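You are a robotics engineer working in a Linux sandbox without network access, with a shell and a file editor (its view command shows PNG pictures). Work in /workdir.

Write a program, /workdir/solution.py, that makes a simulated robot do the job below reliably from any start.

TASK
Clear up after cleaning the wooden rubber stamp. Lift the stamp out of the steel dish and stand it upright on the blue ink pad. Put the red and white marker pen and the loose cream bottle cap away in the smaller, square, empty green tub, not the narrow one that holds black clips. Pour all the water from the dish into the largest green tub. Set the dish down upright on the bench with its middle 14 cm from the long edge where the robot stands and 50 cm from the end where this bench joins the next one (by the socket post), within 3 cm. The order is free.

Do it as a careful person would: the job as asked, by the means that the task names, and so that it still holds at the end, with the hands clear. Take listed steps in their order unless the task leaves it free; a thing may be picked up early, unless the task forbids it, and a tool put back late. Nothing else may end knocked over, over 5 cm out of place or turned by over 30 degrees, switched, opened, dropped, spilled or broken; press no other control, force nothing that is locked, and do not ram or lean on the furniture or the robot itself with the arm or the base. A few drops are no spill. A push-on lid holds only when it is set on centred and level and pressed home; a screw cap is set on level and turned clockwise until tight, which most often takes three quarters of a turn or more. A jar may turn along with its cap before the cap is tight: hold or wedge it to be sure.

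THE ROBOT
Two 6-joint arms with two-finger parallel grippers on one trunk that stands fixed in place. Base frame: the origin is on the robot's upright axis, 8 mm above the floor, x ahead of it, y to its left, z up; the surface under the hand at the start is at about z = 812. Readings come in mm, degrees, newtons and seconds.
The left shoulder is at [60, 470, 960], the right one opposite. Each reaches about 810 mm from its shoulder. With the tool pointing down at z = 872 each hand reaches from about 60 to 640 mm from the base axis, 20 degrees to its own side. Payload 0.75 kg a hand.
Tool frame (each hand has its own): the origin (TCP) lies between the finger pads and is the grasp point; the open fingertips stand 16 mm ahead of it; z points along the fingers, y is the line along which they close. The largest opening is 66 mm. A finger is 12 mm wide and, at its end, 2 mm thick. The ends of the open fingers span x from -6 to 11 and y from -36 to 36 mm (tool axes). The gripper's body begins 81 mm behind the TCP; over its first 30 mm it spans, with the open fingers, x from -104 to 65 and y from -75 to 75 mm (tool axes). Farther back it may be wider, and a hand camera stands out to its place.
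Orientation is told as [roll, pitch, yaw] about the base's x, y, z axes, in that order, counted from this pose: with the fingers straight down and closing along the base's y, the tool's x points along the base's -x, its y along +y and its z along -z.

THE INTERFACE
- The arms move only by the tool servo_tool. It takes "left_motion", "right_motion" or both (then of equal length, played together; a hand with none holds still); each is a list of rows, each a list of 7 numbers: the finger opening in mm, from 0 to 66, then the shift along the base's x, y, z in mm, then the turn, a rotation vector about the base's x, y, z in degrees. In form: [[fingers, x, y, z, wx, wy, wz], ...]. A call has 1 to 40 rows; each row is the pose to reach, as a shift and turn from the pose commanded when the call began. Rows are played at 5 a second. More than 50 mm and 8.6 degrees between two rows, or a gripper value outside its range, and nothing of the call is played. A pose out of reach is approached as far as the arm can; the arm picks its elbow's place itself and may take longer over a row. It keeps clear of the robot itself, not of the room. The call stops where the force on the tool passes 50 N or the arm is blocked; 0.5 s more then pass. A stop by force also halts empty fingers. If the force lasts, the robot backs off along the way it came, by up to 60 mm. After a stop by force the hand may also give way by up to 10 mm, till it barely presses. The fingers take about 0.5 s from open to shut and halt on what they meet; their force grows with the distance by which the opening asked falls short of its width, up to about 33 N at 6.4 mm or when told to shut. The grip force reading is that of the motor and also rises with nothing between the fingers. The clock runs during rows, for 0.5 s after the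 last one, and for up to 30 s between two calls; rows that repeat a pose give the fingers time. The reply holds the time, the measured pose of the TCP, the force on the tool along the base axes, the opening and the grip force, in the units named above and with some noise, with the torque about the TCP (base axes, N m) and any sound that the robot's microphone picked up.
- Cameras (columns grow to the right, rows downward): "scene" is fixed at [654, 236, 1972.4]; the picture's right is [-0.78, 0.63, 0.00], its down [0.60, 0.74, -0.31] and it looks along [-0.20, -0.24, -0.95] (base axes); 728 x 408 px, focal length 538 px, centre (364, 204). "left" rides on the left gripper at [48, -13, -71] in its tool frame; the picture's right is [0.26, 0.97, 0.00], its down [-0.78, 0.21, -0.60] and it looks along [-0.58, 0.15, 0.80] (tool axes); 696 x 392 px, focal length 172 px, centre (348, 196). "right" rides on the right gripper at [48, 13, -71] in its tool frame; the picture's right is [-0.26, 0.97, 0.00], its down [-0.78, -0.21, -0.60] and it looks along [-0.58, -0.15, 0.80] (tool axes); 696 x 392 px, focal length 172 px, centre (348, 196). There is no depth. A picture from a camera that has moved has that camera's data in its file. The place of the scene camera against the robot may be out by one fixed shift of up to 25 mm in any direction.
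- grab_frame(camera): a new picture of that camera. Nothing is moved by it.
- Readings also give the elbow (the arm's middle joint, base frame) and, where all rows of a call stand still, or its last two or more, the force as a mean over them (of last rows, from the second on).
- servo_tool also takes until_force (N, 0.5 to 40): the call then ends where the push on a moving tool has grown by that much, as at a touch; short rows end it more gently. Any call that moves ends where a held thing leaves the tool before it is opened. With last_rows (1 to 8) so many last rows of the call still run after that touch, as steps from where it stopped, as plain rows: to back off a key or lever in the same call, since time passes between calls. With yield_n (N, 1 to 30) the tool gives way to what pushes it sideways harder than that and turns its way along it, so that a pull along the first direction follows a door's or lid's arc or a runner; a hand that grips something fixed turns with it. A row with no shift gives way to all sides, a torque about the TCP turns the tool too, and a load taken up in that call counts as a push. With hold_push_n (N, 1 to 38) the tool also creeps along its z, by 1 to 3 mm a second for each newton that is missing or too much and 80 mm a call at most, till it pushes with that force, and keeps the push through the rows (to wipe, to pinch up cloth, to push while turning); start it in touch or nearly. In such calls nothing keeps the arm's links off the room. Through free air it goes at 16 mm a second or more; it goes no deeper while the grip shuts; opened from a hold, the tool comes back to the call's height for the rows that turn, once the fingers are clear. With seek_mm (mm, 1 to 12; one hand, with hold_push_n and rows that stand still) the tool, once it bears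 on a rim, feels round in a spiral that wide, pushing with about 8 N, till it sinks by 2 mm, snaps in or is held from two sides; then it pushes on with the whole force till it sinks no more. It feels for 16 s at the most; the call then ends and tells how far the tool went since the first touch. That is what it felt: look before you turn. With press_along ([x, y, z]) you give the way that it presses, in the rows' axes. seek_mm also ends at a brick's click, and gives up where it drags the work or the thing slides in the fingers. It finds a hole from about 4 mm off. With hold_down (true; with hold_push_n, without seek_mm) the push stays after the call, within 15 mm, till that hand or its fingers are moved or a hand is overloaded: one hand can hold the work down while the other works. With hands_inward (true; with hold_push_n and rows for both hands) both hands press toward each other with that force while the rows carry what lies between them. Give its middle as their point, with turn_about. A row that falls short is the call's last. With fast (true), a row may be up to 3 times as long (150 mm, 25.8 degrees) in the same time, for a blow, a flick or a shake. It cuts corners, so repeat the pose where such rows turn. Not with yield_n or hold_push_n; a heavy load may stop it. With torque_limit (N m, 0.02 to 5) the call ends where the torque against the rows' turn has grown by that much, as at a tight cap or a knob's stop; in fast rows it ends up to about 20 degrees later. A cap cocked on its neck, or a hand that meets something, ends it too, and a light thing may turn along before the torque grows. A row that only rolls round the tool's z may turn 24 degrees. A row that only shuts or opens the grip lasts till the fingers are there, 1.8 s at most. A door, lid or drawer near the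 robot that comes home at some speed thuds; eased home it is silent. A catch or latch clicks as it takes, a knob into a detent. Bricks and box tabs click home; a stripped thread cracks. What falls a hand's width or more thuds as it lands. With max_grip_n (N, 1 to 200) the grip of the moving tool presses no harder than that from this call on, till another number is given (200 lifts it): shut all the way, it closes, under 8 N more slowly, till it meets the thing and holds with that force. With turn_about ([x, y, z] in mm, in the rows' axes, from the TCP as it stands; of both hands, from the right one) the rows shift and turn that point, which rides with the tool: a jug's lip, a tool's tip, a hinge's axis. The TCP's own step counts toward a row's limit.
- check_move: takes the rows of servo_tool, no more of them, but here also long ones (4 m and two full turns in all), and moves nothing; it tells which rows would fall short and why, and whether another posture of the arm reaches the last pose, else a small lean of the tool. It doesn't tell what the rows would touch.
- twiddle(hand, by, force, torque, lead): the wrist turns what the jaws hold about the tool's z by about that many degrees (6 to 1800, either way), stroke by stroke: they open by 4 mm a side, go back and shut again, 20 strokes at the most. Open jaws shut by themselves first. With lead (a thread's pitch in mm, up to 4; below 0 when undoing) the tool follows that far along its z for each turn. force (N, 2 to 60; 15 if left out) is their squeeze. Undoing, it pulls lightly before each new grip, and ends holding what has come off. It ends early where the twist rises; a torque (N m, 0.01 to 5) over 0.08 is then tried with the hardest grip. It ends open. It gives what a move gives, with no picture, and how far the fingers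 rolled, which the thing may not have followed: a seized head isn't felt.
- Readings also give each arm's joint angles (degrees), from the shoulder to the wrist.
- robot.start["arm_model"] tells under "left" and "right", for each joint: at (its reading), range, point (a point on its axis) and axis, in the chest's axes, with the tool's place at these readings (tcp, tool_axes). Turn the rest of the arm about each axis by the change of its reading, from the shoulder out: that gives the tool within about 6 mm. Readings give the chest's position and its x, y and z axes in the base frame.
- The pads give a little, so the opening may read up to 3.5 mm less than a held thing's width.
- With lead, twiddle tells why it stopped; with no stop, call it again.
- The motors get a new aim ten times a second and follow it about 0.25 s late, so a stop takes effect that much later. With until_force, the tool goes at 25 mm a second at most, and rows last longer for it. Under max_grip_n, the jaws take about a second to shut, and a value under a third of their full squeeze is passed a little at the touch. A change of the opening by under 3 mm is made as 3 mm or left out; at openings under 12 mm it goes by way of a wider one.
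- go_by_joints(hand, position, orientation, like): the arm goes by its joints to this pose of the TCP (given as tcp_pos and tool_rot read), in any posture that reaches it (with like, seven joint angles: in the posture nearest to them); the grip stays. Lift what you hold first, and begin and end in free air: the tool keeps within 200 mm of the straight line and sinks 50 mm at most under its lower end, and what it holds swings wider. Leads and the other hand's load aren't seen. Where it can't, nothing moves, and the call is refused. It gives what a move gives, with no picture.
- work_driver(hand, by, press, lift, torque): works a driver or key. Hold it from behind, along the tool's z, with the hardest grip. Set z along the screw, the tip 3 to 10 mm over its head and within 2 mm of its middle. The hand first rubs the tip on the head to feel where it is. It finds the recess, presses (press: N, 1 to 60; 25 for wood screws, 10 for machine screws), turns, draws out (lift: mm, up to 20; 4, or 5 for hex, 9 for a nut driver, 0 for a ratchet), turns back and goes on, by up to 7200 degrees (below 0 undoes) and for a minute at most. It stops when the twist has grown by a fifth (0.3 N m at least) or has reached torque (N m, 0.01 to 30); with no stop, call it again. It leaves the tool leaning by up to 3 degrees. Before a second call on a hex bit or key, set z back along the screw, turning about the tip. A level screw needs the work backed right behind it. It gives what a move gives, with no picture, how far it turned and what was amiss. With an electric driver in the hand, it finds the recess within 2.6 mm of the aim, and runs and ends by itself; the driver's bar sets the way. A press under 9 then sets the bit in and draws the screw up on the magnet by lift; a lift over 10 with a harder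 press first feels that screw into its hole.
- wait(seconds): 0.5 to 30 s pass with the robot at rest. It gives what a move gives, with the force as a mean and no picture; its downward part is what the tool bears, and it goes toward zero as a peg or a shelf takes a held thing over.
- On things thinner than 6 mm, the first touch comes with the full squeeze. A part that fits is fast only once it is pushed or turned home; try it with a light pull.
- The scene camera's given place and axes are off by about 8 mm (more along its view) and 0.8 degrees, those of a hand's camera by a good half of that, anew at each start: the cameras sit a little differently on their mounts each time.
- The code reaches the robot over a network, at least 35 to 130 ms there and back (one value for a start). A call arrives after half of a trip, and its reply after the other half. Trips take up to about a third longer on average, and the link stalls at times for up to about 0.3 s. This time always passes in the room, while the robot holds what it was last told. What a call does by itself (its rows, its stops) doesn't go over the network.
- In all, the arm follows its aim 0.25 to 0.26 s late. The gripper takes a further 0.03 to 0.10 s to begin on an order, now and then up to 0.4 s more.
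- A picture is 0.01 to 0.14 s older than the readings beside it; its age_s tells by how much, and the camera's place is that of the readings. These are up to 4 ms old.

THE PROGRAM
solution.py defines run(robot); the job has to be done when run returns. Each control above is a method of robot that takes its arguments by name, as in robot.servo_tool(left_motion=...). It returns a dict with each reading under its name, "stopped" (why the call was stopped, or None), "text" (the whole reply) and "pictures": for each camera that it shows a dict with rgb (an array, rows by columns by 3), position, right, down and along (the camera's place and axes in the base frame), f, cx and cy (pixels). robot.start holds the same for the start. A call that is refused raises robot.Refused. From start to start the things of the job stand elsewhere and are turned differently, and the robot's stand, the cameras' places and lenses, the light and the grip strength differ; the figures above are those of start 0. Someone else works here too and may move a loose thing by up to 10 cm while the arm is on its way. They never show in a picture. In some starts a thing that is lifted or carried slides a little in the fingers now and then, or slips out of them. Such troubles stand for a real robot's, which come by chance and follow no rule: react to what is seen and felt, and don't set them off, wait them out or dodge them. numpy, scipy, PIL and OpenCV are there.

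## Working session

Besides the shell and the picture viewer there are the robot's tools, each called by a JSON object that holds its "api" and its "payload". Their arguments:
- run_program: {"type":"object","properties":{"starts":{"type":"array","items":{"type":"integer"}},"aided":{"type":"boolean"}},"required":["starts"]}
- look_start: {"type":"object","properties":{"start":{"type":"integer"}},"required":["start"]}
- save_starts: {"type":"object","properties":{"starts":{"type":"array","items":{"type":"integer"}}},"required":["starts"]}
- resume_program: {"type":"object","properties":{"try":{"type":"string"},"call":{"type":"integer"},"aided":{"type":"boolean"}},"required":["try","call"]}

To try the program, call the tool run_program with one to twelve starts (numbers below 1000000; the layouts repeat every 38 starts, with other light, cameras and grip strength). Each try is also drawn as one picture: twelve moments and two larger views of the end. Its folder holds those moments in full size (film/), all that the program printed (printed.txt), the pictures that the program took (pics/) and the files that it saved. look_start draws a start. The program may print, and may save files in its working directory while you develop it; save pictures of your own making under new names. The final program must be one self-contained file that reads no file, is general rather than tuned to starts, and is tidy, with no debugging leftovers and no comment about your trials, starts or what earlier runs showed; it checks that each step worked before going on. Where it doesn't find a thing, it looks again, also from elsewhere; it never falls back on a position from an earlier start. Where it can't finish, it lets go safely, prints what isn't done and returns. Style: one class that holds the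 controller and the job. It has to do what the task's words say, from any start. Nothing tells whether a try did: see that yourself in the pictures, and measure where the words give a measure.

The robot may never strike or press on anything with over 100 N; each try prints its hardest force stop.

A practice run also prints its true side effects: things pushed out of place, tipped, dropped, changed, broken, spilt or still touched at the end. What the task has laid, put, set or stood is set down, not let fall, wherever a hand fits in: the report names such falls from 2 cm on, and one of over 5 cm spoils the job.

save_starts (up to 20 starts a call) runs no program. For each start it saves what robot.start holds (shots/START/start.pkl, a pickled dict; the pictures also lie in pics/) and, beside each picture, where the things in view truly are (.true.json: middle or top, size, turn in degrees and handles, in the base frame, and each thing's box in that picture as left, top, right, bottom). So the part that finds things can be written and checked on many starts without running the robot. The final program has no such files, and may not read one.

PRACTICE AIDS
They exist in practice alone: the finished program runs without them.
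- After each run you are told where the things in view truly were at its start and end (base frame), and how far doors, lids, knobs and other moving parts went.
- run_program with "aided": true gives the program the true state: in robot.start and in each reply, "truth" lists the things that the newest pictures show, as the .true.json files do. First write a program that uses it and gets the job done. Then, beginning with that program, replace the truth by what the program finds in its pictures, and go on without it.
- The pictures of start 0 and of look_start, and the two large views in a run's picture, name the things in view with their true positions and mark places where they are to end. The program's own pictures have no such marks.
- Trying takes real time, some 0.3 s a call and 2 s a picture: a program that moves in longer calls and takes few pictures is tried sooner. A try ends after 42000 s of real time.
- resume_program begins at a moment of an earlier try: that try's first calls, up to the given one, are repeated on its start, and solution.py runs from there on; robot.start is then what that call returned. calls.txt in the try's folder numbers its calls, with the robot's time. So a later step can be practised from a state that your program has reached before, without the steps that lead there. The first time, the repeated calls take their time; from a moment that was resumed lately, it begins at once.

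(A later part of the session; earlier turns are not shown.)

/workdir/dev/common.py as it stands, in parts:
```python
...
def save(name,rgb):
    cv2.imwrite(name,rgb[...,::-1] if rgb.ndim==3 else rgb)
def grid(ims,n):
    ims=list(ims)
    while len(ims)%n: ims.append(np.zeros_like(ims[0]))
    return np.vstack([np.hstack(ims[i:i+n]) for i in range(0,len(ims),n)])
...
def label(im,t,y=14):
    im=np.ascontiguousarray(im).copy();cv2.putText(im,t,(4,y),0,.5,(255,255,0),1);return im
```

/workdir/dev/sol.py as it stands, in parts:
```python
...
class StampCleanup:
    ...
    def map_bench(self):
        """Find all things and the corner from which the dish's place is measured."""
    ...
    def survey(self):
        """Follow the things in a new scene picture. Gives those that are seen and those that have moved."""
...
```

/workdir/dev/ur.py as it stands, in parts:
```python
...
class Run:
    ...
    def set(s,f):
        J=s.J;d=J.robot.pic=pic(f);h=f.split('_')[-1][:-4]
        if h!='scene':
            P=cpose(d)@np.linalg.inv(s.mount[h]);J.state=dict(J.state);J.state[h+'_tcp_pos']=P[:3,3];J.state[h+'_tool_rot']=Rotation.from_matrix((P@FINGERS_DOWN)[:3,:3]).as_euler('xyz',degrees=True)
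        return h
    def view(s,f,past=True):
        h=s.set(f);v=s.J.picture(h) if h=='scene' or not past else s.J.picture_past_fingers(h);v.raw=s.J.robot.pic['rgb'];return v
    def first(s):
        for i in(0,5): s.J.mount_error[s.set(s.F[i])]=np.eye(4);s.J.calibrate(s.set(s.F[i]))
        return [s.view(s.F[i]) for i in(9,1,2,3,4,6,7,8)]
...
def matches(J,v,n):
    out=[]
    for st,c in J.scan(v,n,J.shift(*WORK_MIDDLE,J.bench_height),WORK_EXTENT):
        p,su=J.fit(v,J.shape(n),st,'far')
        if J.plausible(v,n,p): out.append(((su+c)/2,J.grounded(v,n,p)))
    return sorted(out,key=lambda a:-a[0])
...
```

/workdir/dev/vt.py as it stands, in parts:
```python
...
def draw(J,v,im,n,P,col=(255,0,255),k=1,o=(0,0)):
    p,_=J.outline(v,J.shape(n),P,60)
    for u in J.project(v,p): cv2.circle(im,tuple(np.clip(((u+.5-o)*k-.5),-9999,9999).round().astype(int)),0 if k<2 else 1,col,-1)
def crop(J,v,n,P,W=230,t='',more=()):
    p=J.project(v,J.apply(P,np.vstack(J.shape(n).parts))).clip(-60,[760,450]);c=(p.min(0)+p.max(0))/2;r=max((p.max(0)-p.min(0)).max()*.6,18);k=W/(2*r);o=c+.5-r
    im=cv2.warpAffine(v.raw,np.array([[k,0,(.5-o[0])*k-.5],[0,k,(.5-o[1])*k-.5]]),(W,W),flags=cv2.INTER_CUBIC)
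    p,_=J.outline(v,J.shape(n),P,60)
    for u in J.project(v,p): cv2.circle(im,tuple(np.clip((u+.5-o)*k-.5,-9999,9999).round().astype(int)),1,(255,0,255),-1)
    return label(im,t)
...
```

{"api": "run_program", "payload": {"starts": [1073,1018,1063,1036,151,152,153,154,155,156,158,160]}}

```text
start 1073: the program ran to its end; ended at 549 s after 487 calls; force stops 0; side effects: none; picture: runs/024_start1073/film.png
truly, at the start (base frame, mm): rubber stamp middle [530.0, -15.0, 862.0], turned 91.0 degrees; ink pad top [412.0, -249.0, 833.0], turned 44.0 degrees; marker pen middle [359.0, -20.0, 828.0], turned 39.0 degrees; square green parts tub middle [700.0, -226.0, 904.0], turned -171.0 degrees; bottle cap middle [389.0, 62.0, 830.0], turned 91.0 degrees; cleaner dish middle [530.0, -15.0, 840.0], turned 91.0 degrees; large green parts tub middle [550.0, 257.0, 914.0], turned -9.0 degrees; black packing bench top [799.0, -430.0, 819.0], turned 91.0 degrees; sealer plug middle [369.0, 662.0, 919.0], turned 91.0 degrees; ink pad middle [387.0, -223.0, 827.0], turned 44.0 degrees; narrow green parts tub middle [619.0, 546.0, 904.0], turned 91.0 degrees; spring clip middle [567.0, -538.0, 826.0], turned 28.0 degrees; spring clip middle [566.0, -555.0, 828.0], turned 30.0 degrees; spring clip middle [563.0, -583.0, 827.0], turned -19.0 degrees; spring clip middle [587.0, -558.0, 831.0], turned 74.0 degrees; spring clip middle [591.0, -543.0, 825.0], turned 79.0 degrees
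truly, at the end (base frame, mm): rubber stamp middle [420.0, -242.0, 872.0], turned 44.0 degrees; ink pad top [412.0, -249.0, 833.0], turned 44.0 degrees; marker pen middle [684.0, -218.0, 831.0], turned -122.0 degrees; square green parts tub middle [700.0, -225.0, 904.0], turned -171.0 degrees; bottle cap middle [389.0, 62.0, 830.0], turned 91.0 degrees; cleaner dish middle [478.0, -86.0, 840.0], turned 56.0 degrees; large green parts tub middle [550.0, 257.0, 914.0], turned -9.0 degrees; black packing bench top [799.0, -430.0, 819.0], turned 91.0 degrees; sealer plug middle [369.0, 662.0, 919.0], turned 91.0 degrees; ink pad middle [387.0, -223.0, 827.0], turned 44.0 degrees; narrow green parts tub middle [619.0, 546.0, 904.0], turned 91.0 degrees; spring clip middle [567.0, -538.0, 826.0], turned 28.0 degrees; spring clip middle [566.0, -555.0, 828.0], turned 30.0 degrees; spring clip middle [563.0, -583.0, 827.0], turned -19.0 degrees; spring clip middle [587.0, -558.0, 831.0], turned 74.0 degrees
truly, parts that move: spring clip turns from 0 (shut) to 140 (open) degrees: -0 at the start, -0 to -0 on the way, -0 at the end; spring clip turns from 0 (shut) to 140 (open) degrees: -0 at the start, -0 to -0 on the way, -0 at the end; spring clip turns from 0 (shut) to 140 (open) degrees: -0 at the start, -0 to -0 on the way, -0 at the end; spring clip turns from 0 (shut) to 140 (open) degrees: -0 at the start, -0 to -0 on the way, -0 at the end; spring clip turns from 0 (shut) to 140 (open) degrees: -0 at the start, -0 to -0 on the way, -0 at the end
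 reach
While trying to pour the water into the large tub: the dish is out of reach
While trying to pour the water into the large tub: the dish is out of reach
While trying to pour the water into the large tub: the dish is out of reach
While trying to pour the water into the large tub: the dish is out of reach
While trying to set the dish down at its place: the dish is not empty yet
While trying to set the dish down at its place: the dish is not empty yet
While trying to set the dish down at its place: the dish is not empty yet
While trying to set the dish down at its place: the dish is not empty yet
While trying to put the cap into the square tub: the cap is out of reach
While trying to put the cap into the square tub: the cap is out of reach
While trying to put the cap into the square tub: the cap is out of reach
While trying to put the cap into the square tub: the cap is out of reach
While trying to pour the water into the large tub: the dish is out of reach
While trying to pour the water into the large tub: the dish is out of reach
While trying to pour the water into the large tub: the dish is out of reach
While trying to pour the water into the large tub: the dish is out of reach
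While trying to set the dish down at its place: the dish is not empty yet
While trying to set the dish down at its place: the dish is not empty yet
While trying to set the dish down at its place: the dish is not empty yet
While trying to set the dish down at its place: the dish is not empty yet
While trying to put the cap into the square tub: the cap is out of reach
While trying to put the cap into the square tub: the cap is out of reach
While trying to put the cap into the square tub: the cap is out of reach
While trying to put the cap into the square tub: the cap is out of reach
While trying to pour the water into the large tub: the dish is out of reach
While trying to pour the water into the large tub: the dish is out of reach
While trying to pour the water into the large tub: the dish is out of reach
While trying to pour the water into the large tub: the dish is out of reach
While trying to set the dish down at its place: the dish is not empty yet
While trying to set the dish down at its place: the dish is not empty yet
While trying to set the dish down at its place: the dish is not empty yet
While trying to set the dish down at its place: the dish is not empty yet
Not done: put the cap into the square tub; pour the water into the large tub; set the dish down at its place

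start 1018: the program ran to its end; ended at 199 s after 149 calls; force stops 0; side effects: none; picture: runs/024_start1018/film.png
truly, at the start (base frame, mm): rubber stamp middle [535.0, 53.0, 860.0], turned 84.0 degrees; ink pad top [393.0, -193.0, 831.0], turned -27.0 degrees; marker pen middle [358.0, -13.0, 826.0], turned 151.0 degrees; square green parts tub middle [680.0, -193.0, 902.0], turned -102.0 degrees; bottle cap middle [404.0, 147.0, 828.0], turned 84.0 degrees; cleaner dish middle [535.0, 53.0, 839.0], turned 84.0 degrees; large green parts tub middle [636.0, 256.0, 912.0], turned 85.0 degrees; black packing bench top [750.0, -392.0, 817.0], turned 84.0 degrees; spring clip middle [497.0, -515.0, 825.0], turned -27.0 degrees; spring clip middle [504.0, -487.0, 826.0], turned 23.0 degrees; spring clip middle [506.0, -471.0, 825.0], turned 21.0 degrees; spring clip middle [524.0, -492.0, 830.0], turned 67.0 degrees; spring clip middle [493.0, -569.0, 823.0], turned -125.0 degrees; spring clip middle [509.0, -543.0, 825.0], turned 172.0 degrees; spring clip middle [519.0, -524.0, 826.0], turned -32.0 degrees; spring clip middle [552.0, -518.0, 842.0], turned 12.0 degrees
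truly, at the end (base frame, mm): rubber stamp middle [399.0, -191.0, 870.0], turned 152.0 degrees; ink pad top [393.0, -193.0, 831.0], turned -27.0 degrees; marker pen middle [679.0, -208.0, 831.0], turned -162.0 degrees; square green parts tub middle [680.0, -193.0, 902.0], turned -102.0 degrees; bottle cap middle [688.0, -156.0, 832.0], turned -83.0 degrees; cleaner dish middle [419.0, 141.0, 839.0], turned 96.0 degrees; large green parts tub middle [636.0, 256.0, 912.0], turned 85.0 degrees; black packing bench top [750.0, -392.0, 817.0], turned 84.0 degrees; spring clip middle [497.0, -515.0, 825.0], turned -27.0 degrees; spring clip middle [504.0, -487.0, 826.0], turned 23.0 degrees; spring clip middle [506.0, -471.0, 825.0], turned 21.0 degrees; spring clip middle [524.0, -492.0, 830.0], turned 67.0 degrees; spring clip middle [493.0, -569.0, 823.0], turned -125.0 degrees; spring clip middle [509.0, -543.0, 825.0], turned 172.0 degrees; spring clip middle [519.0, -524.0, 826.0], turned -32.0 degrees; spring clip middle [552.0, -518.0, 842.0], turned 12.0 degrees
truly, parts that move: spring clip turns from 0 (shut) to 140 (open) degrees: -0 at the start, -0 to -0 on the way, -0 at the end; spring clip turns from 0 (shut) to 140 (open) degrees: -0 at the start, -0 to -0 on the way, -0 at the end; spring clip turns from 0 (shut) to 140 (open) degrees: -0 at the start, -0 to -0 on the way, -0 at the end; spring clip turns from 0 (shut) to 140 (open) degrees: -0 at the start, -0 to -0 on the way, -0 at the end; spring clip turns from 0 (shut) to 140 (open) degrees: -0 at the start, -0 to -0 on the way, -0 at the end

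start 1063: the program ran to its end; ended at 194 s after 150 calls; force stops 0; side effects: none; picture: runs/024_start1063/film.png
truly, at the start (base frame, mm): rubber stamp middle [535.0, 51.0, 862.0], turned 93.0 degrees; ink pad top [416.0, -281.0, 833.0], turned 79.0 degrees; marker pen middle [424.0, -65.0, 828.0], turned -99.0 degrees; square green parts tub middle [639.0, -252.0, 904.0], turned -172.0 degrees; bottle cap middle [390.0, 122.0, 830.0], turned 93.0 degrees; cleaner dish middle [535.0, 51.0, 840.0], turned 93.0 degrees; large green parts tub middle [516.0, 361.0, 914.0], turned 152.0 degrees; black packing bench top [819.0, -353.0, 819.0], turned 93.0 degrees; sealer plug middle [347.0, 721.0, 919.0], turned 93.0 degrees; ink pad middle [381.0, -274.0, 827.0], turned 79.0 degrees; narrow green parts tub middle [601.0, 614.0, 904.0], turned 93.0 degrees; spring clip middle [591.0, -487.0, 828.0], turned 32.0 degrees; spring clip middle [591.0, -471.0, 826.0], turned 30.0 degrees; spring clip middle [589.0, -516.0, 826.0], turned -17.0 degrees
truly, at the end (base frame, mm): rubber stamp middle [427.0, -275.0, 872.0], turned 79.0 degrees; ink pad top [416.0, -281.0, 833.0], turned 79.0 degrees; marker pen middle [635.0, -226.0, 831.0], turned -21.0 degrees; square green parts tub middle [639.0, -252.0, 904.0], turned -172.0 degrees; cleaner dish middle [408.0, 112.0, 840.0], turned 107.0 degrees; large green parts tub middle [516.0, 361.0, 914.0], turned 152.0 degrees; black packing bench top [819.0, -353.0, 819.0], turned 93.0 degrees; ink pad middle [381.0, -274.0, 827.0], turned 79.0 degrees; narrow green parts tub middle [601.0, 614.0, 904.0], turned 93.0 degrees; spring clip middle [591.0, -487.0, 828.0], turned 32.0 degrees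; spring clip middle [591.0, -471.0, 826.0], turned 30.0 degrees; spring clip middle [589.0, -516.0, 826.0], turned -17.0 degrees
truly, parts that move: spring clip turns from 0 (shut) to 140 (open) degrees: -0 at the start, -0 to -0 on the way, -0 at the end; spring clip turns from 0 (shut) to 140 (open) degrees: -0 at the start, -0 to -0 on the way, -0 at the end; spring clip turns from 0 (shut) to 140 (open) degrees: -0 at the start, -0 to -0 on the way, -0 at the end; spring clip turns from 0 (shut) to 140 (open) degrees: -0 at the start, -0 to -0 on the way, -0 at the end; spring clip turns from 0 (shut) to 140 (open) degrees: -0 at the start, -0 to -0 on the way, -0 at the end; spring clip turns from 0 (shut) to 140 (open) degrees: -0 at the start, -0 to -0 on the way, -0 at the end; spring clip turns from 0 (shut) to 140 (open) degrees: -0 at the start, -0 to -0 on the way, -0 at the end

start 1036: the program ran to its end; ended at 224 s after 172 calls; force stops 0; side effects: spilled 11 ml or g; something was spilt; picture: runs/024_start1036/film.png
truly, at the start (base frame, mm): rubber stamp middle [550.0, 4.0, 853.0], turned 85.0 degrees; ink pad top [346.0, -338.0, 824.0], turned -80.0 degrees; marker pen middle [376.0, -167.0, 819.0], turned -145.0 degrees; square green parts tub middle [695.0, -305.0, 895.0], turned 133.0 degrees; bottle cap middle [419.0, 97.0, 821.0], turned 85.0 degrees; cleaner dish middle [550.0, 4.0, 832.0], turned 85.0 degrees; large green parts tub middle [616.0, 349.0, 905.0], turned -175.0 degrees; black packing bench top [770.0, -439.0, 810.0], turned 85.0 degrees; ink pad middle [381.0, -332.0, 818.0], turned -80.0 degrees; sealer plug middle [468.0, 695.0, 910.0], turned 85.0 degrees; spring clip middle [524.0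, -537.0, 819.0], turned 23.0 degrees; spring clip middle [527.0, -520.0, 818.0], turned 22.0 degrees; spring clip middle [518.0, -565.0, 818.0], turned -26.0 degrees; spring clip middle [544.0, -542.0, 823.0], turned 68.0 degrees; spring clip middle [551.0, -528.0, 817.0], turned 72.0 degrees; spring clip middle [541.0, -573.0, 819.0], turned -32.0 degrees
truly, at the end (base frame, mm): rubber stamp middle [351.0, -334.0, 863.0], turned 99.0 degrees; ink pad top [346.0, -338.0, 824.0], turned -80.0 degrees; marker pen middle [700.0, -318.0, 824.0], turned -92.0 degrees; square green parts tub middle [695.0, -305.0, 895.0], turned 133.0 degrees; bottle cap middle [672.0, -305.0, 833.0], turned 11.0 degrees; cleaner dish middle [440.0, 94.0, 832.0], turned 101.0 degrees; large green parts tub middle [616.0, 349.0, 905.0], turned -175.0 degrees; black packing bench top [770.0, -439.0, 810.0], turned 85.0 degrees; ink pad middle [381.0, -332.0, 818.0], turned -80.0 degrees; sealer plug middle [468.0, 695.0, 910.0], turned 85.0 degrees; spring clip middle [524.0, -537.0, 819.0], turned 23.0 degrees; spring clip middle [527.0, -520.0, 818.0], turned 22.0 degrees; spring clip middle [518.0, -565.0, 818.0], turned -26.0 degrees; spring clip middle [544.0, -542.0, 823.0], turned 68.0 degrees; spring clip middle [551.0, -528.0, 817.0], turned 72.0 degrees; spring clip middle [541.0, -573.0, 819.0], turned -32.0 degrees
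truly, parts that move: spring clip turns from 0 (shut) to 140 (open) degrees: -0 at the start, -0 to -0 on the way, -0 at the end; spring clip turns from 0 (shut) to 140 (open) degrees: -0 at the start, -0 to -0 on the way, -0 at the end; spring clip turns from 0 (shut) to 140 (open) degrees: -0 at the start, -0 to -0 on the way, -0 at the end; spring clip turns from 0 (shut) to 140 (open) degrees: -0 at the start, -0 to -0 on the way, -0 at the end; spring clip turns from 0 (shut) to 140 (open) degrees: -0 at the start, -0 to -0 on the way, -0 at the end; spring clip turns from 0 (shut) to 140 (open) degrees: -0 at the start, -0 to -0 on the way, -0 at the end; spring clip turns from 0 (shut) to 140 (open) degrees: -0 at the start, -0 to -0 on the way, -0 at the end
While trying to pour the water into the large tub: the left arm stopped: stopped in row 10 (left hand): the held thing left the tool; the commanded pose is now the measured one

start 151: the program ran to its end; ended at 218 s after 164 calls; force stops 0; side effects: none; picture: runs/024_start151/film.png
truly, at the start (base frame, mm): rubber stamp middle [535.0, 51.0, 862.0], turned 93.0 degrees; ink pad top [416.0, -281.0, 833.0], turned 79.0 degrees; marker pen middle [424.0, -65.0, 828.0], turned -99.0 degrees; square green parts tub middle [639.0, -252.0, 904.0], turned -172.0 degrees; bottle cap middle [390.0, 122.0, 830.0], turned 93.0 degrees; cleaner dish middle [535.0, 51.0, 840.0], turned 93.0 degrees; large green parts tub middle [516.0, 361.0, 914.0], turned 152.0 degrees; black packing bench top [819.0, -353.0, 819.0], turned 93.0 degrees; sealer plug middle [347.0, 721.0, 919.0], turned 93.0 degrees; ink pad middle [381.0, -274.0, 827.0], turned 79.0 degrees; narrow green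 parts tub middle [601.0, 614.0, 904.0], turned 93.0 degrees; spring clip middle [591.0, -487.0, 828.0], turned 32.0 degrees; spring clip middle [591.0, -471.0, 826.0], turned 30.0 degrees; spring clip middle [589.0, -516.0, 826.0], turned -17.0 degrees
truly, at the end (base frame, mm): rubber stamp middle [431.0, -273.0, 872.0], turned 78.0 degrees; ink pad top [416.0, -281.0, 833.0], turned 79.0 degrees; marker pen middle [626.0, -250.0, 832.0], turned -49.0 degrees; square green parts tub middle [639.0, -252.0, 904.0], turned -172.0 degrees; bottle cap middle [694.0, -288.0, 834.0], turned 73.0 degrees; cleaner dish middle [408.0, 114.0, 840.0], turned 111.0 degrees; large green parts tub middle [516.0, 282.0, 914.0], turned 150.0 degrees; black packing bench top [819.0, -353.0, 819.0], turned 93.0 degrees; sealer plug middle [347.0, 721.0, 919.0], turned 93.0 degrees; ink pad middle [381.0, -274.0, 827.0], turned 79.0 degrees; narrow green parts tub middle [601.0, 614.0, 904.0], turned 93.0 degrees; spring clip middle [591.0, -487.0, 828.0], turned 32.0 degrees; spring clip middle [591.0, -471.0, 826.0], turned 30.0 degrees; spring clip middle [589.0, -516.0, 826.0], turned -17.0 degrees
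truly, parts that move: spring clip turns from 0 (shut) to 140 (open) degrees: -0 at the start, -0 to -0 on the way, -0 at the end; spring clip turns from 0 (shut) to 140 (open) degrees: -0 at the start, -0 to -0 on the way, -0 at the end; spring clip turns from 0 (shut) to 140 (open) degrees: -0 at the start, -0 to -0 on the way, -0 at the end; spring clip turns from 0 (shut) to 140 (open) degrees: -0 at the start, -0 to -0 on the way, -0 at the end; spring clip turns from 0 (shut) to 140 (open) degrees: -0 at the start, -0 to -0 on the way, -0 at the end; spring clip turns from 0 (shut) to 140 (open) degrees: -0 at the start, -0 to -0 on the way, -0 at the end; spring clip turns from 0 (shut) to 140 (open) degrees: -0 at the start, -0 to -0 on the way, -0 at the end

start 152: the program ran to its end; ended at 451 s after 344 calls; force stops 0; side effects: none; picture: runs/024_start152/film.png
truly, at the start (base frame, mm): rubber stamp middle [546.0, -16.0, 855.0], turned 90.0 degrees; ink pad top [518.0, -269.0, 826.0], turned 145.0 degrees; marker pen middle [355.0, -119.0, 821.0], turned 131.0 degrees; square green parts tub middle [729.0, -305.0, 897.0], turned 123.0 degrees; bottle cap middle [406.0, 65.0, 823.0], turned 90.0 degrees; cleaner dish middle [546.0, -16.0, 833.0], turned 90.0 degrees; large green parts tub middle [521.0, 283.0, 907.0], turned -105.0 degrees; black packing bench top [803.0, -438.0, 812.0], turned 90.0 degrees; spring clip middle [568.0, -540.0, 819.0], turned 27.0 degrees; spring clip middle [567.0, -556.0, 821.0], turned 28.0 degrees; ink pad middle [497.0, -298.0, 820.0], turned 145.0 degrees; spring clip middle [563.0, -585.0, 820.0], turned -21.0 degrees; spring clip middle [587.0, -560.0, 825.0], turned 73.0 degrees
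truly, at the end (base frame, mm): rubber stamp middle [520.0, -268.0, 865.0], turned 145.0 degrees; ink pad top [518.0, -269.0, 826.0], turned 145.0 degrees; marker pen middle [727.0, -310.0, 826.0], turned 84.0 degrees; square green parts tub middle [729.0, -305.0, 897.0], turned 123.0 degrees; bottle cap middle [689.0, -323.0, 827.0], turned 2.0 degrees; cleaner dish middle [425.0, 58.0, 833.0], turned 109.0 degrees; large green parts tub middle [521.0, 283.0, 907.0], turned -105.0 degrees; black packing bench top [803.0, -438.0, 812.0], turned 90.0 degrees; spring clip middle [568.0, -540.0, 819.0], turned 27.0 degrees; spring clip middle [567.0, -556.0, 821.0], turned 28.0 degrees; ink pad middle [497.0, -298.0, 820.0], turned 145.0 degrees; spring clip middle [563.0, -585.0, 820.0], turned -21.0 degrees; spring clip middle [587.0, -560.0, 825.0], turned 73.0 degrees
truly, parts that move: spring clip turns from 0 (shut) to 140 (open) degrees: -0 at the start, -0 to -0 on the way, -0 at the end; spring clip turns from 0 (shut) to 140 (open) degrees: -0 at the start, -0 to -0 on the way, -0 at the end; spring clip turns from 0 (shut) to 140 (open) degrees: -0 at the start, -0 to -0 on the way, -0 at the end; spring clip turns from 0 (shut) to 140 (open) degrees: -0 at the start, -0 to -0 on the way, -0 at the end; spring clip turns from 0 (shut) to 140 (open) degrees: -0 at the start, -0 to -0 on the way, -0 at the end; spring clip turns from 0 (shut) to 140 (open) degrees: -0 at the start, -0 to -0 on the way, -0 at the end
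While trying to put the pen into the square tub: the pen is out of reach
While trying to put the pen into the square tub: the pen is not found
While trying to put the pen into the square tub: the pen is not found
While trying to put the pen into the square tub: the pen is not found
While trying to put the pen into the square tub: the pen is not found
While trying to put the pen into the square tub: the pen is not found
While trying to put the pen into the square tub: the pen is not found
While trying to put the pen into the square tub: the pen is not found
While trying to put the pen into the square tub: the pen is not found
While trying to put the pen into the square tub: the pen is not found
While trying to put the pen into the square tub: the pen is not found
Not done: put the pen into the square tub

start 153: the program ran to its end; ended at 266 s after 204 calls; force stops 0; side effects: something was spilt; picture: runs/024_start153/film.png
truly, at the start (base frame, mm): rubber stamp middle [604.0, -85.0, 871.0], turned 96.0 degrees; ink pad top [544.0, -416.0, 842.0], turned 24.0 degrees; marker pen middle [437.0, -153.0, 837.0], turned -29.0 degrees; square green parts tub middle [758.0, -298.0, 913.0], turned 45.0 degrees; bottle cap middle [456.0, -20.0, 839.0], turned 96.0 degrees; cleaner dish middle [604.0, -85.0, 849.0], turned 96.0 degrees; large green parts tub middle [549.0, 190.0, 923.0], turned 21.0 degrees; black packing bench top [907.0, -476.0, 828.0], turned 96.0 degrees; sealer plug middle [386.0, 576.0, 928.0], turned 96.0 degrees; ink pad middle [529.0, -383.0, 836.0], turned 24.0 degrees; narrow green parts tub middle [645.0, 481.0, 913.0], turned 96.0 degrees; spring clip middle [608.0, 501.0, 834.0], turned 92.0 degrees
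truly, at the end (base frame, mm): rubber stamp middle [549.0, -425.0, 881.0], turned 24.0 degrees; ink pad top [544.0, -416.0, 842.0], turned 24.0 degrees; marker pen middle [784.0, -273.0, 840.0], turned -69.0 degrees; square green parts tub middle [758.0, -298.0, 913.0], turned 45.0 degrees; bottle cap middle [766.0, -313.0, 843.0], turned -41.0 degrees; cleaner dish middle [474.0, -19.0, 849.0], turned 125.0 degrees; large green parts tub middle [549.0, 190.0, 923.0], turned 21.0 degrees; black packing bench top [907.0, -476.0, 828.0], turned 96.0 degrees; sealer plug middle [386.0, 576.0, 928.0], turned 96.0 degrees; ink pad middle [529.0, -383.0, 836.0], turned 24.0 degrees; narrow green parts tub middle [645.0, 481.0, 913.0], turned 96.0 degrees
truly, parts that move: spring clip turns from 0 (shut) to 140 (open) degrees: -0 at the start, -0 to -0 on the way, -0 at the end; spring clip turns from 0 (shut) to 140 (open) degrees: -0 at the start, -0 to -0 on the way, -0 at the end; spring clip turns from 0 (shut) to 140 (open) degrees: -0 at the start, -0 to -0 on the way, -0 at the end; spring clip turns from 0 (shut) to 140 (open) degrees: -0 at the start, -0 to -0 on the way, -0 at the end; spring clip turns from 0 (shut) to 140 (open) degrees: -0 at the start, -0 to -0 on the way, -0 at the end
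While trying to put the cap into the square tub: the fingers do not get round the cap

start 154: the program ran to its end; ended at 197 s after 155 calls; force stops 0; side effects: none; picture: runs/024_start154/film.png
truly, at the start (base frame, mm): rubber stamp middle [552.0, 50.0, 855.0], turned 91.0 degrees; ink pad top [433.0, -292.0, 826.0], turned 109.0 degrees; marker pen middle [413.0, -74.0, 822.0], turned 14.0 degrees; square green parts tub middle [645.0, -146.0, 897.0], turned -37.0 degrees; bottle cap middle [411.0, 127.0, 823.0], turned 91.0 degrees; cleaner dish middle [552.0, 50.0, 834.0], turned 91.0 degrees; large green parts tub middle [601.0, 392.0, 907.0], turned 90.0 degrees; black packing bench top [819.0, -366.0, 812.0], turned 91.0 degrees; sealer plug middle [393.0, 727.0, 912.0], turned 91.0 degrees; ink pad middle [398.0, -304.0, 820.0], turned 109.0 degrees; spring clip middle [586.0, -490.0, 822.0], turned 30.0 degrees; spring clip middle [586.0, -474.0, 820.0], turned 28.0 degrees; spring clip middle [583.0, -519.0, 820.0], turned -20.0 degrees
truly, at the end (base frame, mm): rubber stamp middle [438.0, -288.0, 866.0], turned 109.0 degrees; ink pad top [433.0, -292.0, 827.0], turned 109.0 degrees; marker pen middle [673.0, -166.0, 826.0], turned -151.0 degrees; square green parts tub middle [646.0, -146.0, 897.0], turned -37.0 degrees; bottle cap middle [673.0, -144.0, 835.0], turned 68.0 degrees; cleaner dish middle [429.0, 124.0, 834.0], turned 97.0 degrees; large green parts tub middle [601.0, 392.0, 907.0], turned 90.0 degrees; black packing bench top [819.0, -366.0, 812.0], turned 91.0 degrees; ink pad middle [398.0, -304.0, 821.0], turned 109.0 degrees; spring clip middle [586.0, -490.0, 822.0], turned 30.0 degrees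; spring clip middle [586.0, -474.0, 820.0], turned 28.0 degrees; spring clip middle [583.0, -519.0, 820.0], turned -20.0 degrees
truly, parts that move: spring clip turns from 0 (shut) to 140 (open) degrees: -0 at the start, -0 to -0 on the way, -0 at the end; spring clip turns from 0 (shut) to 140 (open) degrees: -0 at the start, -0 to -0 on the way, -0 at the end; spring clip turns from 0 (shut) to 140 (open) degrees: -0 at the start, -0 to -0 on the way, -0 at the end; spring clip turns from 0 (shut) to 140 (open) degrees: -0 at the start, -0 to -0 on the way, -0 at the end; spring clip turns from 0 (shut) to 140 (open) degrees: -0 at the start, -0 to -0 on the way, -0 at the end; spring clip turns from 0 (shut) to 140 (open) degrees: -0 at the start, -0 to -0 on the way, -0 at the end; spring clip turns from 0 (shut) to 140 (open) degrees: -0 at the start, -0 to -0 on the way, -0 at the end

start 155: the program ran to its end; ended at 218 s after 158 calls; force stops 0; side effects: none; picture: runs/024_start155/film.png
truly, at the start (base frame, mm): rubber stamp middle [536.0, -21.0, 856.0], turned 84.0 degrees; ink pad top [280.0, -362.0, 827.0], turned -11.0 degrees; marker pen middle [367.0, -22.0, 822.0], turned 112.0 degrees; square green parts tub middle [631.0, -277.0, 898.0], turned -160.0 degrees; bottle cap middle [406.0, 75.0, 824.0], turned 84.0 degrees; cleaner dish middle [536.0, -21.0, 835.0], turned 84.0 degrees; large green parts tub middle [612.0, 292.0, 908.0], turned 62.0 degrees; black packing bench top [748.0, -467.0, 813.0], turned 84.0 degrees; ink pad middle [286.0, -327.0, 821.0], turned -11.0 degrees; sealer plug middle [466.0, 672.0, 913.0], turned 84.0 degrees; spring clip middle [503.0, -544.0, 821.0], turned 21.0 degrees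; spring clip middle [500.0, -560.0, 822.0], turned 22.0 degrees; spring clip middle [493.0, -588.0, 821.0], turned -27.0 degrees; spring clip middle [520.0, -566.0, 826.0], turned 67.0 degrees; spring clip middle [527.0, -552.0, 819.0], turned 71.0 degrees; spring clip middle [516.0, -597.0, 822.0], turned -33.0 degrees
truly, at the end (base frame, mm): rubber stamp middle [285.0, -368.0, 866.0], turned -12.0 degrees; ink pad top [280.0, -362.0, 827.0], turned -11.0 degrees; marker pen middle [652.0, -276.0, 826.0], turned -108.0 degrees; square green parts tub middle [631.0, -277.0, 898.0], turned -160.0 degrees; bottle cap middle [609.0, -279.0, 828.0], turned -176.0 degrees; cleaner dish middle [416.0, 64.0, 835.0], turned 107.0 degrees; large green parts tub middle [612.0, 292.0, 908.0], turned 62.0 degrees; black packing bench top [748.0, -467.0, 813.0], turned 84.0 degrees; ink pad middle [287.0, -327.0, 821.0], turned -11.0 degrees; sealer plug middle [466.0, 672.0, 913.0], turned 84.0 degrees; spring clip middle [503.0, -544.0, 821.0], turned 21.0 degrees; spring clip middle [500.0, -560.0, 822.0], turned 22.0 degrees; spring clip middle [493.0, -588.0, 821.0], turned -27.0 degrees; spring clip middle [520.0, -566.0, 826.0], turned 67.0 degrees; spring clip middle [527.0, -552.0, 819.0], turned 71.0 degrees; spring clip middle [516.0, -597.0, 822.0], turned -33.0 degrees
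truly, parts that move: spring clip turns from 0 (shut) to 140 (open) degrees: -0 at the start, -0 to -0 on the way, -0 at the end; spring clip turns from 0 (shut) to 140 (open) degrees: -0 at the start, -0 to -0 on the way, -0 at the end; spring clip turns from 0 (shut) to 140 (open) degrees: -0 at the start, -0 to -0 on the way, -0 at the end; spring clip turns from 0 (shut) to 140 (open) degrees: -0 at the start, -0 to -0 on the way, -0 at the end; spring clip turns from 0 (shut) to 140 (open) degrees: -0 at the start, -0 to -0 on the way, -0 at the end; spring clip turns from 0 (shut) to 140 (open) degrees: -0 at the start, -0 to -0 on the way, -0 at the end

start 156: the program ran to its end; ended at 211 s after 159 calls; force stops 0; side effects: none; picture: runs/024_start156/film.png
truly, at the start (base frame, mm): rubber stamp middle [583.0, 27.0, 855.0], turned 85.0 degrees; ink pad top [372.0, -249.0, 826.0], turned 0.0 degrees; marker pen middle [374.0, -38.0, 821.0], turned 168.0 degrees; square green parts tub middle [728.0, -206.0, 897.0], turned -117.0 degrees; bottle cap middle [450.0, 118.0, 823.0], turned 85.0 degrees; cleaner dish middle [583.0, 27.0, 834.0], turned 85.0 degrees; large green parts tub middle [552.0, 327.0, 907.0], turned 104.0 degrees; black packing bench top [807.0, -413.0, 812.0], turned 85.0 degrees; sealer plug middle [493.0, 717.0, 912.0], turned 85.0 degrees; ink pad middle [372.0, -213.0, 820.0], turned 0.0 degrees; spring clip middle [562.0, -514.0, 821.0], turned 24.0 degrees; spring clip middle [565.0, -497.0, 820.0], turned 22.0 degrees; spring clip middle [557.0, -542.0, 820.0], turned -25.0 degrees; spring clip middle [583.0, -518.0, 825.0], turned 68.0 degrees; spring clip middle [554.0, -595.0, 818.0],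 turned -124.0 degrees; spring clip middle [569.0, -569.0, 820.0], turned 173.0 degrees
truly, at the end (base frame, mm): rubber stamp middle [381.0, -259.0, 865.0], turned -1.0 degrees; ink pad top [372.0, -249.0, 826.0], turned 0.0 degrees; marker pen middle [726.0, -207.0, 825.0], turned -142.0 degrees; square green parts tub middle [728.0, -206.0, 897.0], turned -117.0 degrees; bottle cap middle [744.0, -268.0, 834.0], turned 101.0 degrees; cleaner dish middle [467.0, 113.0, 834.0], turned 107.0 degrees; large green parts tub middle [552.0, 327.0, 907.0], turned 104.0 degrees; black packing bench top [807.0, -413.0, 812.0], turned 85.0 degrees; sealer plug middle [493.0, 717.0, 912.0], turned 85.0 degrees; ink pad middle [372.0, -213.0, 820.0], turned 0.0 degrees; spring clip middle [562.0, -514.0, 821.0], turned 24.0 degrees; spring clip middle [565.0, -497.0, 820.0], turned 22.0 degrees; spring clip middle [557.0, -542.0, 820.0], turned -25.0 degrees; spring clip middle [583.0, -518.0, 825.0], turned 68.0 degrees; spring clip middle [554.0, -595.0, 818.0], turned -124.0 degrees; spring clip middle [569.0, -569.0, 820.0], turned 173.0 degrees
truly, parts that move: spring clip turns from 0 (shut) to 140 (open) degrees: -0 at the start, -0 to -0 on the way, -0 at the end; spring clip turns from 0 (shut) to 140 (open) degrees: -0 at the start, -0 to -0 on the way, -0 at the end; spring clip turns from 0 (shut) to 140 (open) degrees: -0 at the start, -0 to -0 on the way, -0 at the end; spring clip turns from 0 (shut) to 140 (open) degrees: -0 at the start, -0 to -0 on the way, -0 at the end; spring clip turns from 0 (shut) to 140 (open) degrees: -0 at the start, -0 to -0 on the way, -0 at the end; spring clip turns from 0 (shut) to 140 (open) degrees: -0 at the start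, -0 to -0 on the way, -0 at the end

start 158: the program ran to its end; ended at 225 s after 164 calls; force stops 0; side effects: none; picture: runs/024_start158/film.png
truly, at the start (base frame, mm): rubber stamp middle [484.0, 43.0, 873.0], turned 92.0 degrees; ink pad top [364.0, -211.0, 844.0], turned -146.0 degrees; marker pen middle [297.0, -3.0, 839.0], turned 18.0 degrees; square green parts tub middle [596.0, -189.0, 915.0], turned -23.0 degrees; bottle cap middle [342.0, 119.0, 841.0], turned 92.0 degrees; cleaner dish middle [484.0, 43.0, 851.0], turned 92.0 degrees; large green parts tub middle [497.0, 340.0, 925.0], turned -100.0 degrees; black packing bench top [758.0, -368.0, 830.0], turned 92.0 degrees; sealer plug middle [315.0, 718.0, 930.0], turned 92.0 degrees; spring clip middle [526.0, -496.0, 839.0], turned 31.0 degrees; spring clip middle [527.0, -479.0, 837.0], turned 29.0 degrees; spring clip middle [524.0, -525.0, 838.0], turned -19.0 degrees; narrow green parts tub middle [566.0, 605.0, 915.0], turned 92.0 degrees; spring clip middle [535.0, -492.0, 835.0], turned 75.0 degrees; spring clip middle [547.0, -499.0, 842.0], turned 75.0 degrees; spring clip middle [547.0, -530.0, 838.0], turned -24.0 degrees
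truly, at the end (base frame, mm): rubber stamp middle [371.0, -215.0, 883.0], turned 34.0 degrees; ink pad top [364.0, -211.0, 844.0], turned -146.0 degrees; marker pen middle [590.0, -188.0, 843.0], turned -176.0 degrees; square green parts tub middle [596.0, -189.0, 915.0], turned -23.0 degrees; bottle cap middle [592.0, -219.0, 852.0], turned -84.0 degrees; cleaner dish middle [361.0, 117.0, 851.0], turned 117.0 degrees; large green parts tub middle [497.0, 340.0, 925.0], turned -100.0 degrees; black packing bench top [758.0, -368.0, 830.0], turned 92.0 degrees; sealer plug middle [315.0, 718.0, 930.0], turned 92.0 degrees; spring clip middle [526.0, -496.0, 839.0], turned 31.0 degrees; spring clip middle [527.0, -479.0, 837.0], turned 29.0 degrees; spring clip middle [524.0, -525.0, 838.0], turned -19.0 degrees; narrow green parts tub middle [566.0, 605.0, 915.0], turned 92.0 degrees; spring clip middle [535.0, -492.0, 835.0], turned 75.0 degrees; spring clip middle [547.0, -499.0, 842.0], turned 75.0 degrees; spring clip middle [547.0, -530.0, 838.0], turned -24.0 degrees
truly, parts that move: spring clip turns from 0 (shut) to 140 (open) degrees: -0 at the start, -0 to -0 on the way, -0 at the end; spring clip turns from 0 (shut) to 140 (open) degrees: -0 at the start, -0 to -0 on the way, -0 at the end; spring clip turns from 0 (shut) to 140 (open) degrees: -0 at the start, -0 to -0 on the way, -0 at the end; spring clip turns from 0 (shut) to 140 (open) degrees: -0 at the start, -0 to -0 on the way, -0 at the end; spring clip turns from 0 (shut) to 140 (open) degrees: -0 at the start, -0 to -0 on the way, -0 at the end

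start 160: the program ran to its end; ended at 200 s after 153 calls; force stops 0; side effects: none; picture: runs/024_start160/film.png
truly, at the start (base frame, mm): rubber stamp middle [552.0, 15.0, 865.0], turned 94.0 degrees; ink pad top [448.0, -311.0, 836.0], turned 161.0 degrees; marker pen middle [340.0, 4.0, 831.0], turned -104.0 degrees; square green parts tub middle [664.0, -270.0, 907.0], turned -42.0 degrees; bottle cap middle [407.0, 85.0, 833.0], turned 94.0 degrees; cleaner dish middle [552.0, 15.0, 843.0], turned 94.0 degrees; large green parts tub middle [531.0, 313.0, 917.0], turned 34.0 degrees; black packing bench top [841.0, -386.0, 822.0], turned 94.0 degrees; sealer plug middle [358.0, 683.0, 922.0], turned 94.0 degrees; ink pad middle [436.0, -345.0, 830.0], turned 161.0 degrees; narrow green parts tub middle [613.0, 580.0, 907.0], turned 94.0 degrees
truly, at the end (base frame, mm): rubber stamp middle [445.0, -300.0, 875.0], turned 161.0 degrees; ink pad top [448.0, -311.0, 836.0], turned 161.0 degrees; marker pen middle [649.0, -250.0, 835.0], turned -168.0 degrees; square green parts tub middle [664.0, -270.0, 907.0], turned -42.0 degrees; bottle cap middle [657.0, -308.0, 837.0], turned 88.0 degrees; cleaner dish middle [426.0, 87.0, 843.0], turned 110.0 degrees; large green parts tub middle [531.0, 313.0, 917.0], turned 34.0 degrees; black packing bench top [841.0, -386.0, 822.0], turned 94.0 degrees; sealer plug middle [358.0, 683.0, 922.0], turned 94.0 degrees; ink pad middle [436.0, -345.0, 830.0], turned 161.0 degrees; narrow green parts tub middle [613.0, 580.0, 907.0], turned 94.0 degrees
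truly, parts that move: spring clip turns from 0 (shut) to 140 (open) degrees: -0 at the start, -0 to -0 on the way, -0 at the end; spring clip turns from 0 (shut) to 140 (open) degrees: -0 at the start, -0 to -0 on the way, -0 at the end; spring clip turns from 0 (shut) to 140 (open) degrees: -0 at the start, -0 to -0 on the way, -0 at the end; spring clip turns from 0 (shut) to 140 (open) degrees: -0 at the start, -0 to -0 on the way, -0 at the end; spring clip turns from 0 (shut) to 140 (open) degrees: -0 at the start, -0 to -0 on the way, -0 at the end; spring clip turns from 0 (shut) to 140 (open) degrees: -0 at the start, -0 to -0 on the way, -0 at the end; spring clip turns from 0 (shut) to 140 (open) degrees: -0 at the start, -0 to -0 on the way, -0 at the end
```

```bash
cd /workdir/dev
head -8 ../runs/024_start1073/printed.txt; cat > u9.py <<'EOF'
from ur import *
for r in sys.argv[1:]:
    R=Run(r);V=R.first();J=R.J;J.look_around=lambda:V;J.map_bench();f=lambda:{n[:3]:J.things[n][:2,3].round().astype(int).tolist() for n in J.things}
    print(r,f(),J.bench_height.round())
    J.things={n:p for n,p in J.things.items() if 'tub' in n};k=0
    for g in [g for g in R.F if 'scene' in g][:70]:
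        R.set(g);s=J.survey()
        if s.moved and k<6: print(g[-13:-10],s.moved,f());k+=1
EOF
(python3 u9.py 024_start1073 024_start153 >/tmp/a.txt & python3 u9.py 024_start152 > /tmp/b.txt; wait); cat /tmp/a.txt /tmp/b.txt
```

```text
While trying to put the cap into the square tub: the cap is out of reach
While trying to put the cap into the square tub: the cap is out of reach
While trying to put the cap into the square tub: the cap is out of reach
While trying to put the cap into the square tub: the cap is out of reach
While trying to pour the water into the large tub: the dish is out of reach
While trying to pour the water into the large tub: the dish is out of reach
While trying to pour the water into the large tub: the dish is out of reach
While trying to pour the water into the large tub: the dish is out of reach
024_start1073 {'squ': [706, -236], 'lar': [566, 250], 'dis': [540, -21], 'sta': [539, -21], 'pad': [418, -255], 'pen': [365, -25], 'cap': [397, 57], 'nar': [444, 111]} 818.0
024_start153 {'squ': [766, -295], 'lar': [554, 194], 'dis': [608, -82], 'sta': [608, -82], 'pad': [552, -414], 'pen': [442, -151], 'cap': [459, -19], 'nar': [642, 491]} 826.0
024_start152 {'squ': [729, -309], 'lar': [522, 276], 'dis': [549, -18], 'sta': [549, -18], 'pad': [519, -270], 'pen': [357, -120], 'cap': [409, 64], 'nar': [659, 544]} 818.0
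```

```bash
cd /workdir/dev; cat > u10.py <<'EOF'
from ur import *
R=Run('024_start152');V=R.first();J=R.J;J.look_around=lambda:V;J.map_bench();del J.things['pen'];ims=[]
for g in [g for g in R.F if 'scene' in g][7:16]:
    v=R.view(g);ms=matches(J,v,'pen');print(g[-13:-10],[(round(float(q),2),p[:2,3].round().tolist()) for q,p in ms[:2]])
    if ms and ms[0][0]>.65 and len(ims)<1: im=v.raw.copy();draw(J,v,im,'pen',ms[0][1]);ims.append(np.hstack([im,crop(J,v,'pen',ms[0][1],408)]))
if ims: save('/workdir/tmp/a.png',np.vstack(ims))
EOF
python3 u10.py; for s in 1036 153; do ls ../runs/024_start$s/pics | grep png | sed 's/.png//; s/_scene/s/; s/_left/L/; s/_right/R/' | tail -n +14 | tr '\n' ' '; echo; ls ../runs/024_start$s/film | tr '\n' ' '; echo; done
```

```text
041 []
043 [(0.83, [769.0, -423.0])]
044 [(0.8, [771.0, -423.0])]
049 [(0.81, [767.0, -417.0])]
050 []
051 [(0.82, [767.0, -416.0])]
054 []
055 []
056 []
023s 024s 026s 028s 029R 031R 037s 039s 041s 043s 045s 046s 051s 052s 053s 055s 057s 059s 061s 062R 064R 069R 071s 073s 075s 076s 081s 082s 083s 084s 086s 088s 089R 091R 096R 098s 100s 104R 105R 110R 115R 116s 117s 118s 121s 123s 125s 126L 128L 132L 140s 141s 143s 145s 147s 148L 150L 154L 157s 159s 160s 167s 169s 171L 172s 174L 179L 180s 182s 183s 184s 185s 186s 
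00_0s.png 01_36s.png 02_65s.png 03_84s.png 04_100s.png 05_134s.png 06_164s.png 07_169s.png 08_186s.png 09_209s.png 10_223s.png 11_224s.png 
023s 024s 026s 028s 029R 033R 040s 042s 044s 045s 050s 051s 052s 054s 056s 058s 060s 061R 064R 070s 071s 073s 075s 077s 078R 080R 085R 087s 089s 091s 093s 094s 098s 099s 100s 101s 103s 105s 107s 109s 110R 114R 119R 121s 123s 127R 128R 130R 136R 137s 138s 139s 141s 143s 145s 147s 148R 150R 154R 157s 159R 160s 164R 170R 173s 175s 177s 178L 180L 184L 187s 189s 190s 197s 199s 202L 203s 207L 212L 213s 215s 216s 217s 218s 219s 
00_0s.png 01_54s.png 02_69s.png 03_106s.png 04_121s.png 05_161s.png 06_172s.png 07_205s.png 08_222s.png 09_261s.png 10_266s.png 11_266s.png 
```

View /workdir/tmp/a.png

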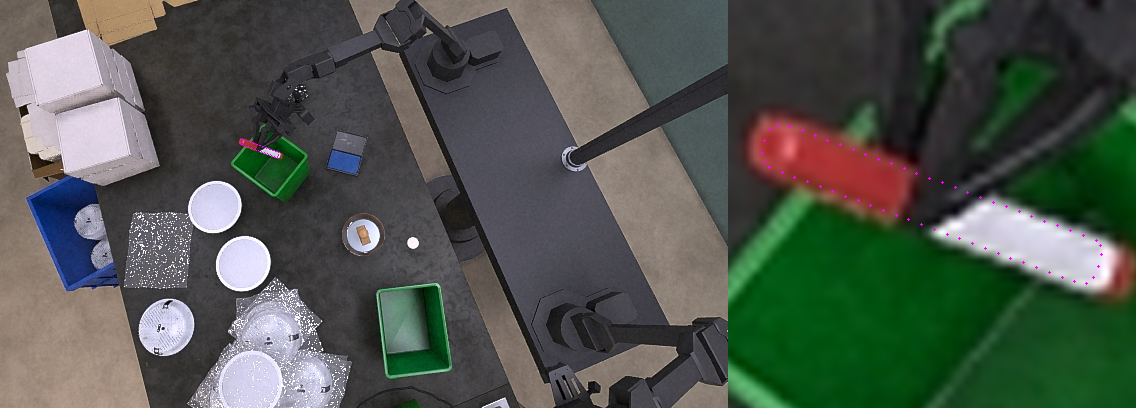

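View /workdir/runs/024_start153/film.png

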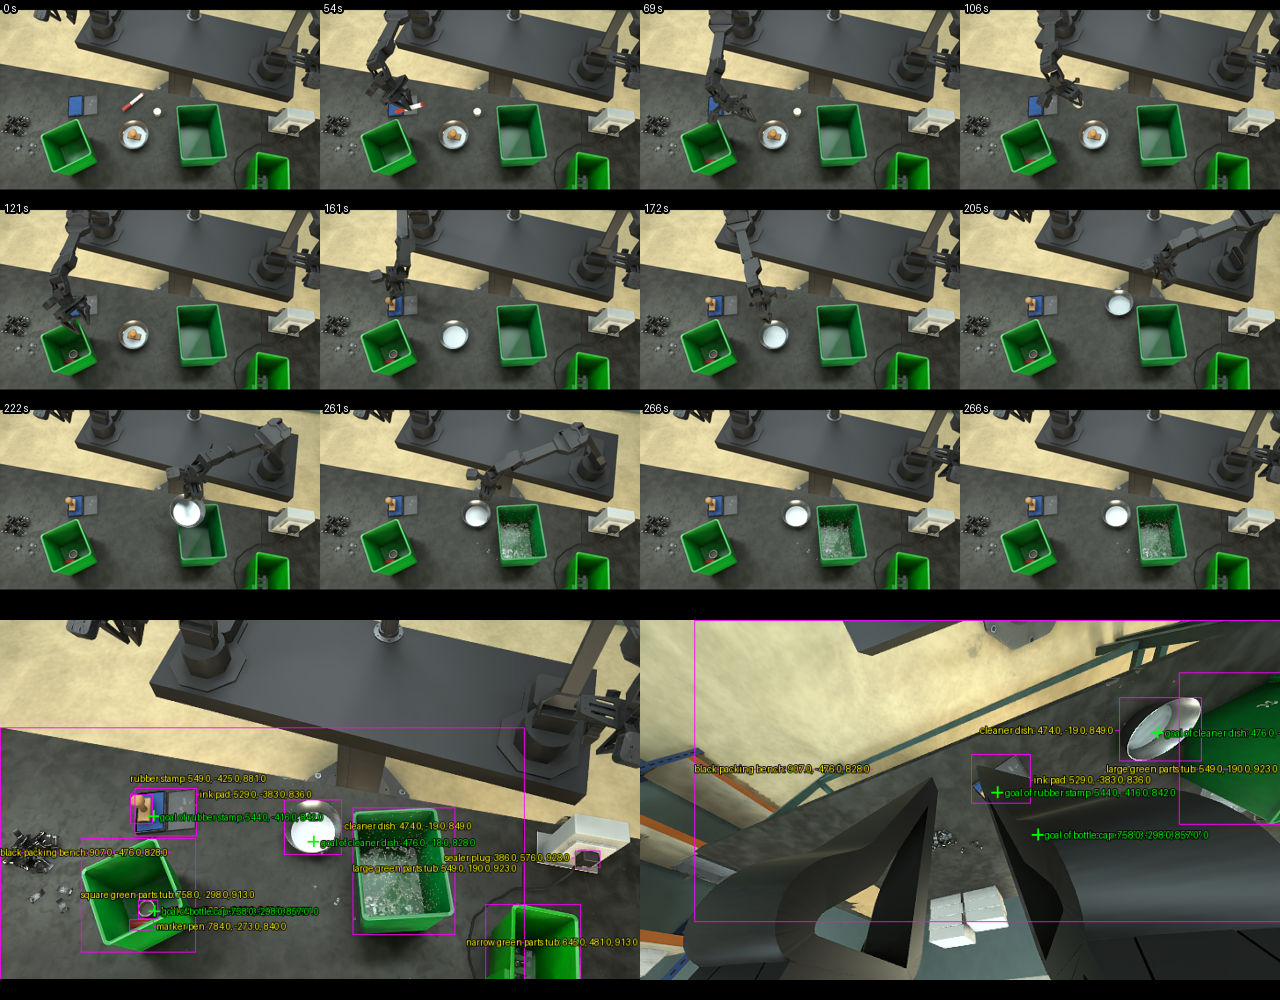

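```bash
cd /workdir/dev
cat > mont.py <<'EOF'
"""mont.py RUN x0 y0 x1 y1 scale cols id id ...   (id = picture number, or fNN for film)"""
from ur import *
r=sys.argv[1];x0,y0,x1,y1=map(int,sys.argv[2:6]);k=float(sys.argv[6]);ims=[]
for i in sys.argv[8:]:
    f=glob.glob('/workdir/runs/%s/%s_*.png'%(r,'film/'+i[1:] if i[0]=='f' else 'pics/%03d'%int(i)))[0]
    ims.append(label(cv2.resize(cv2.imread(f)[y0:y1,x0:x1,::-1],None,fx=k,fy=k,interpolation=cv2.INTER_CUBIC),os.path.basename(f)))
save('/workdir/tmp/a.png',grid(ims,int(sys.argv[7])))
EOF
python3 mont.py 024_start153 280 150 480 370 1.7 4 145 157 160 173 187 190 197 219
```

```text
(no output)
```

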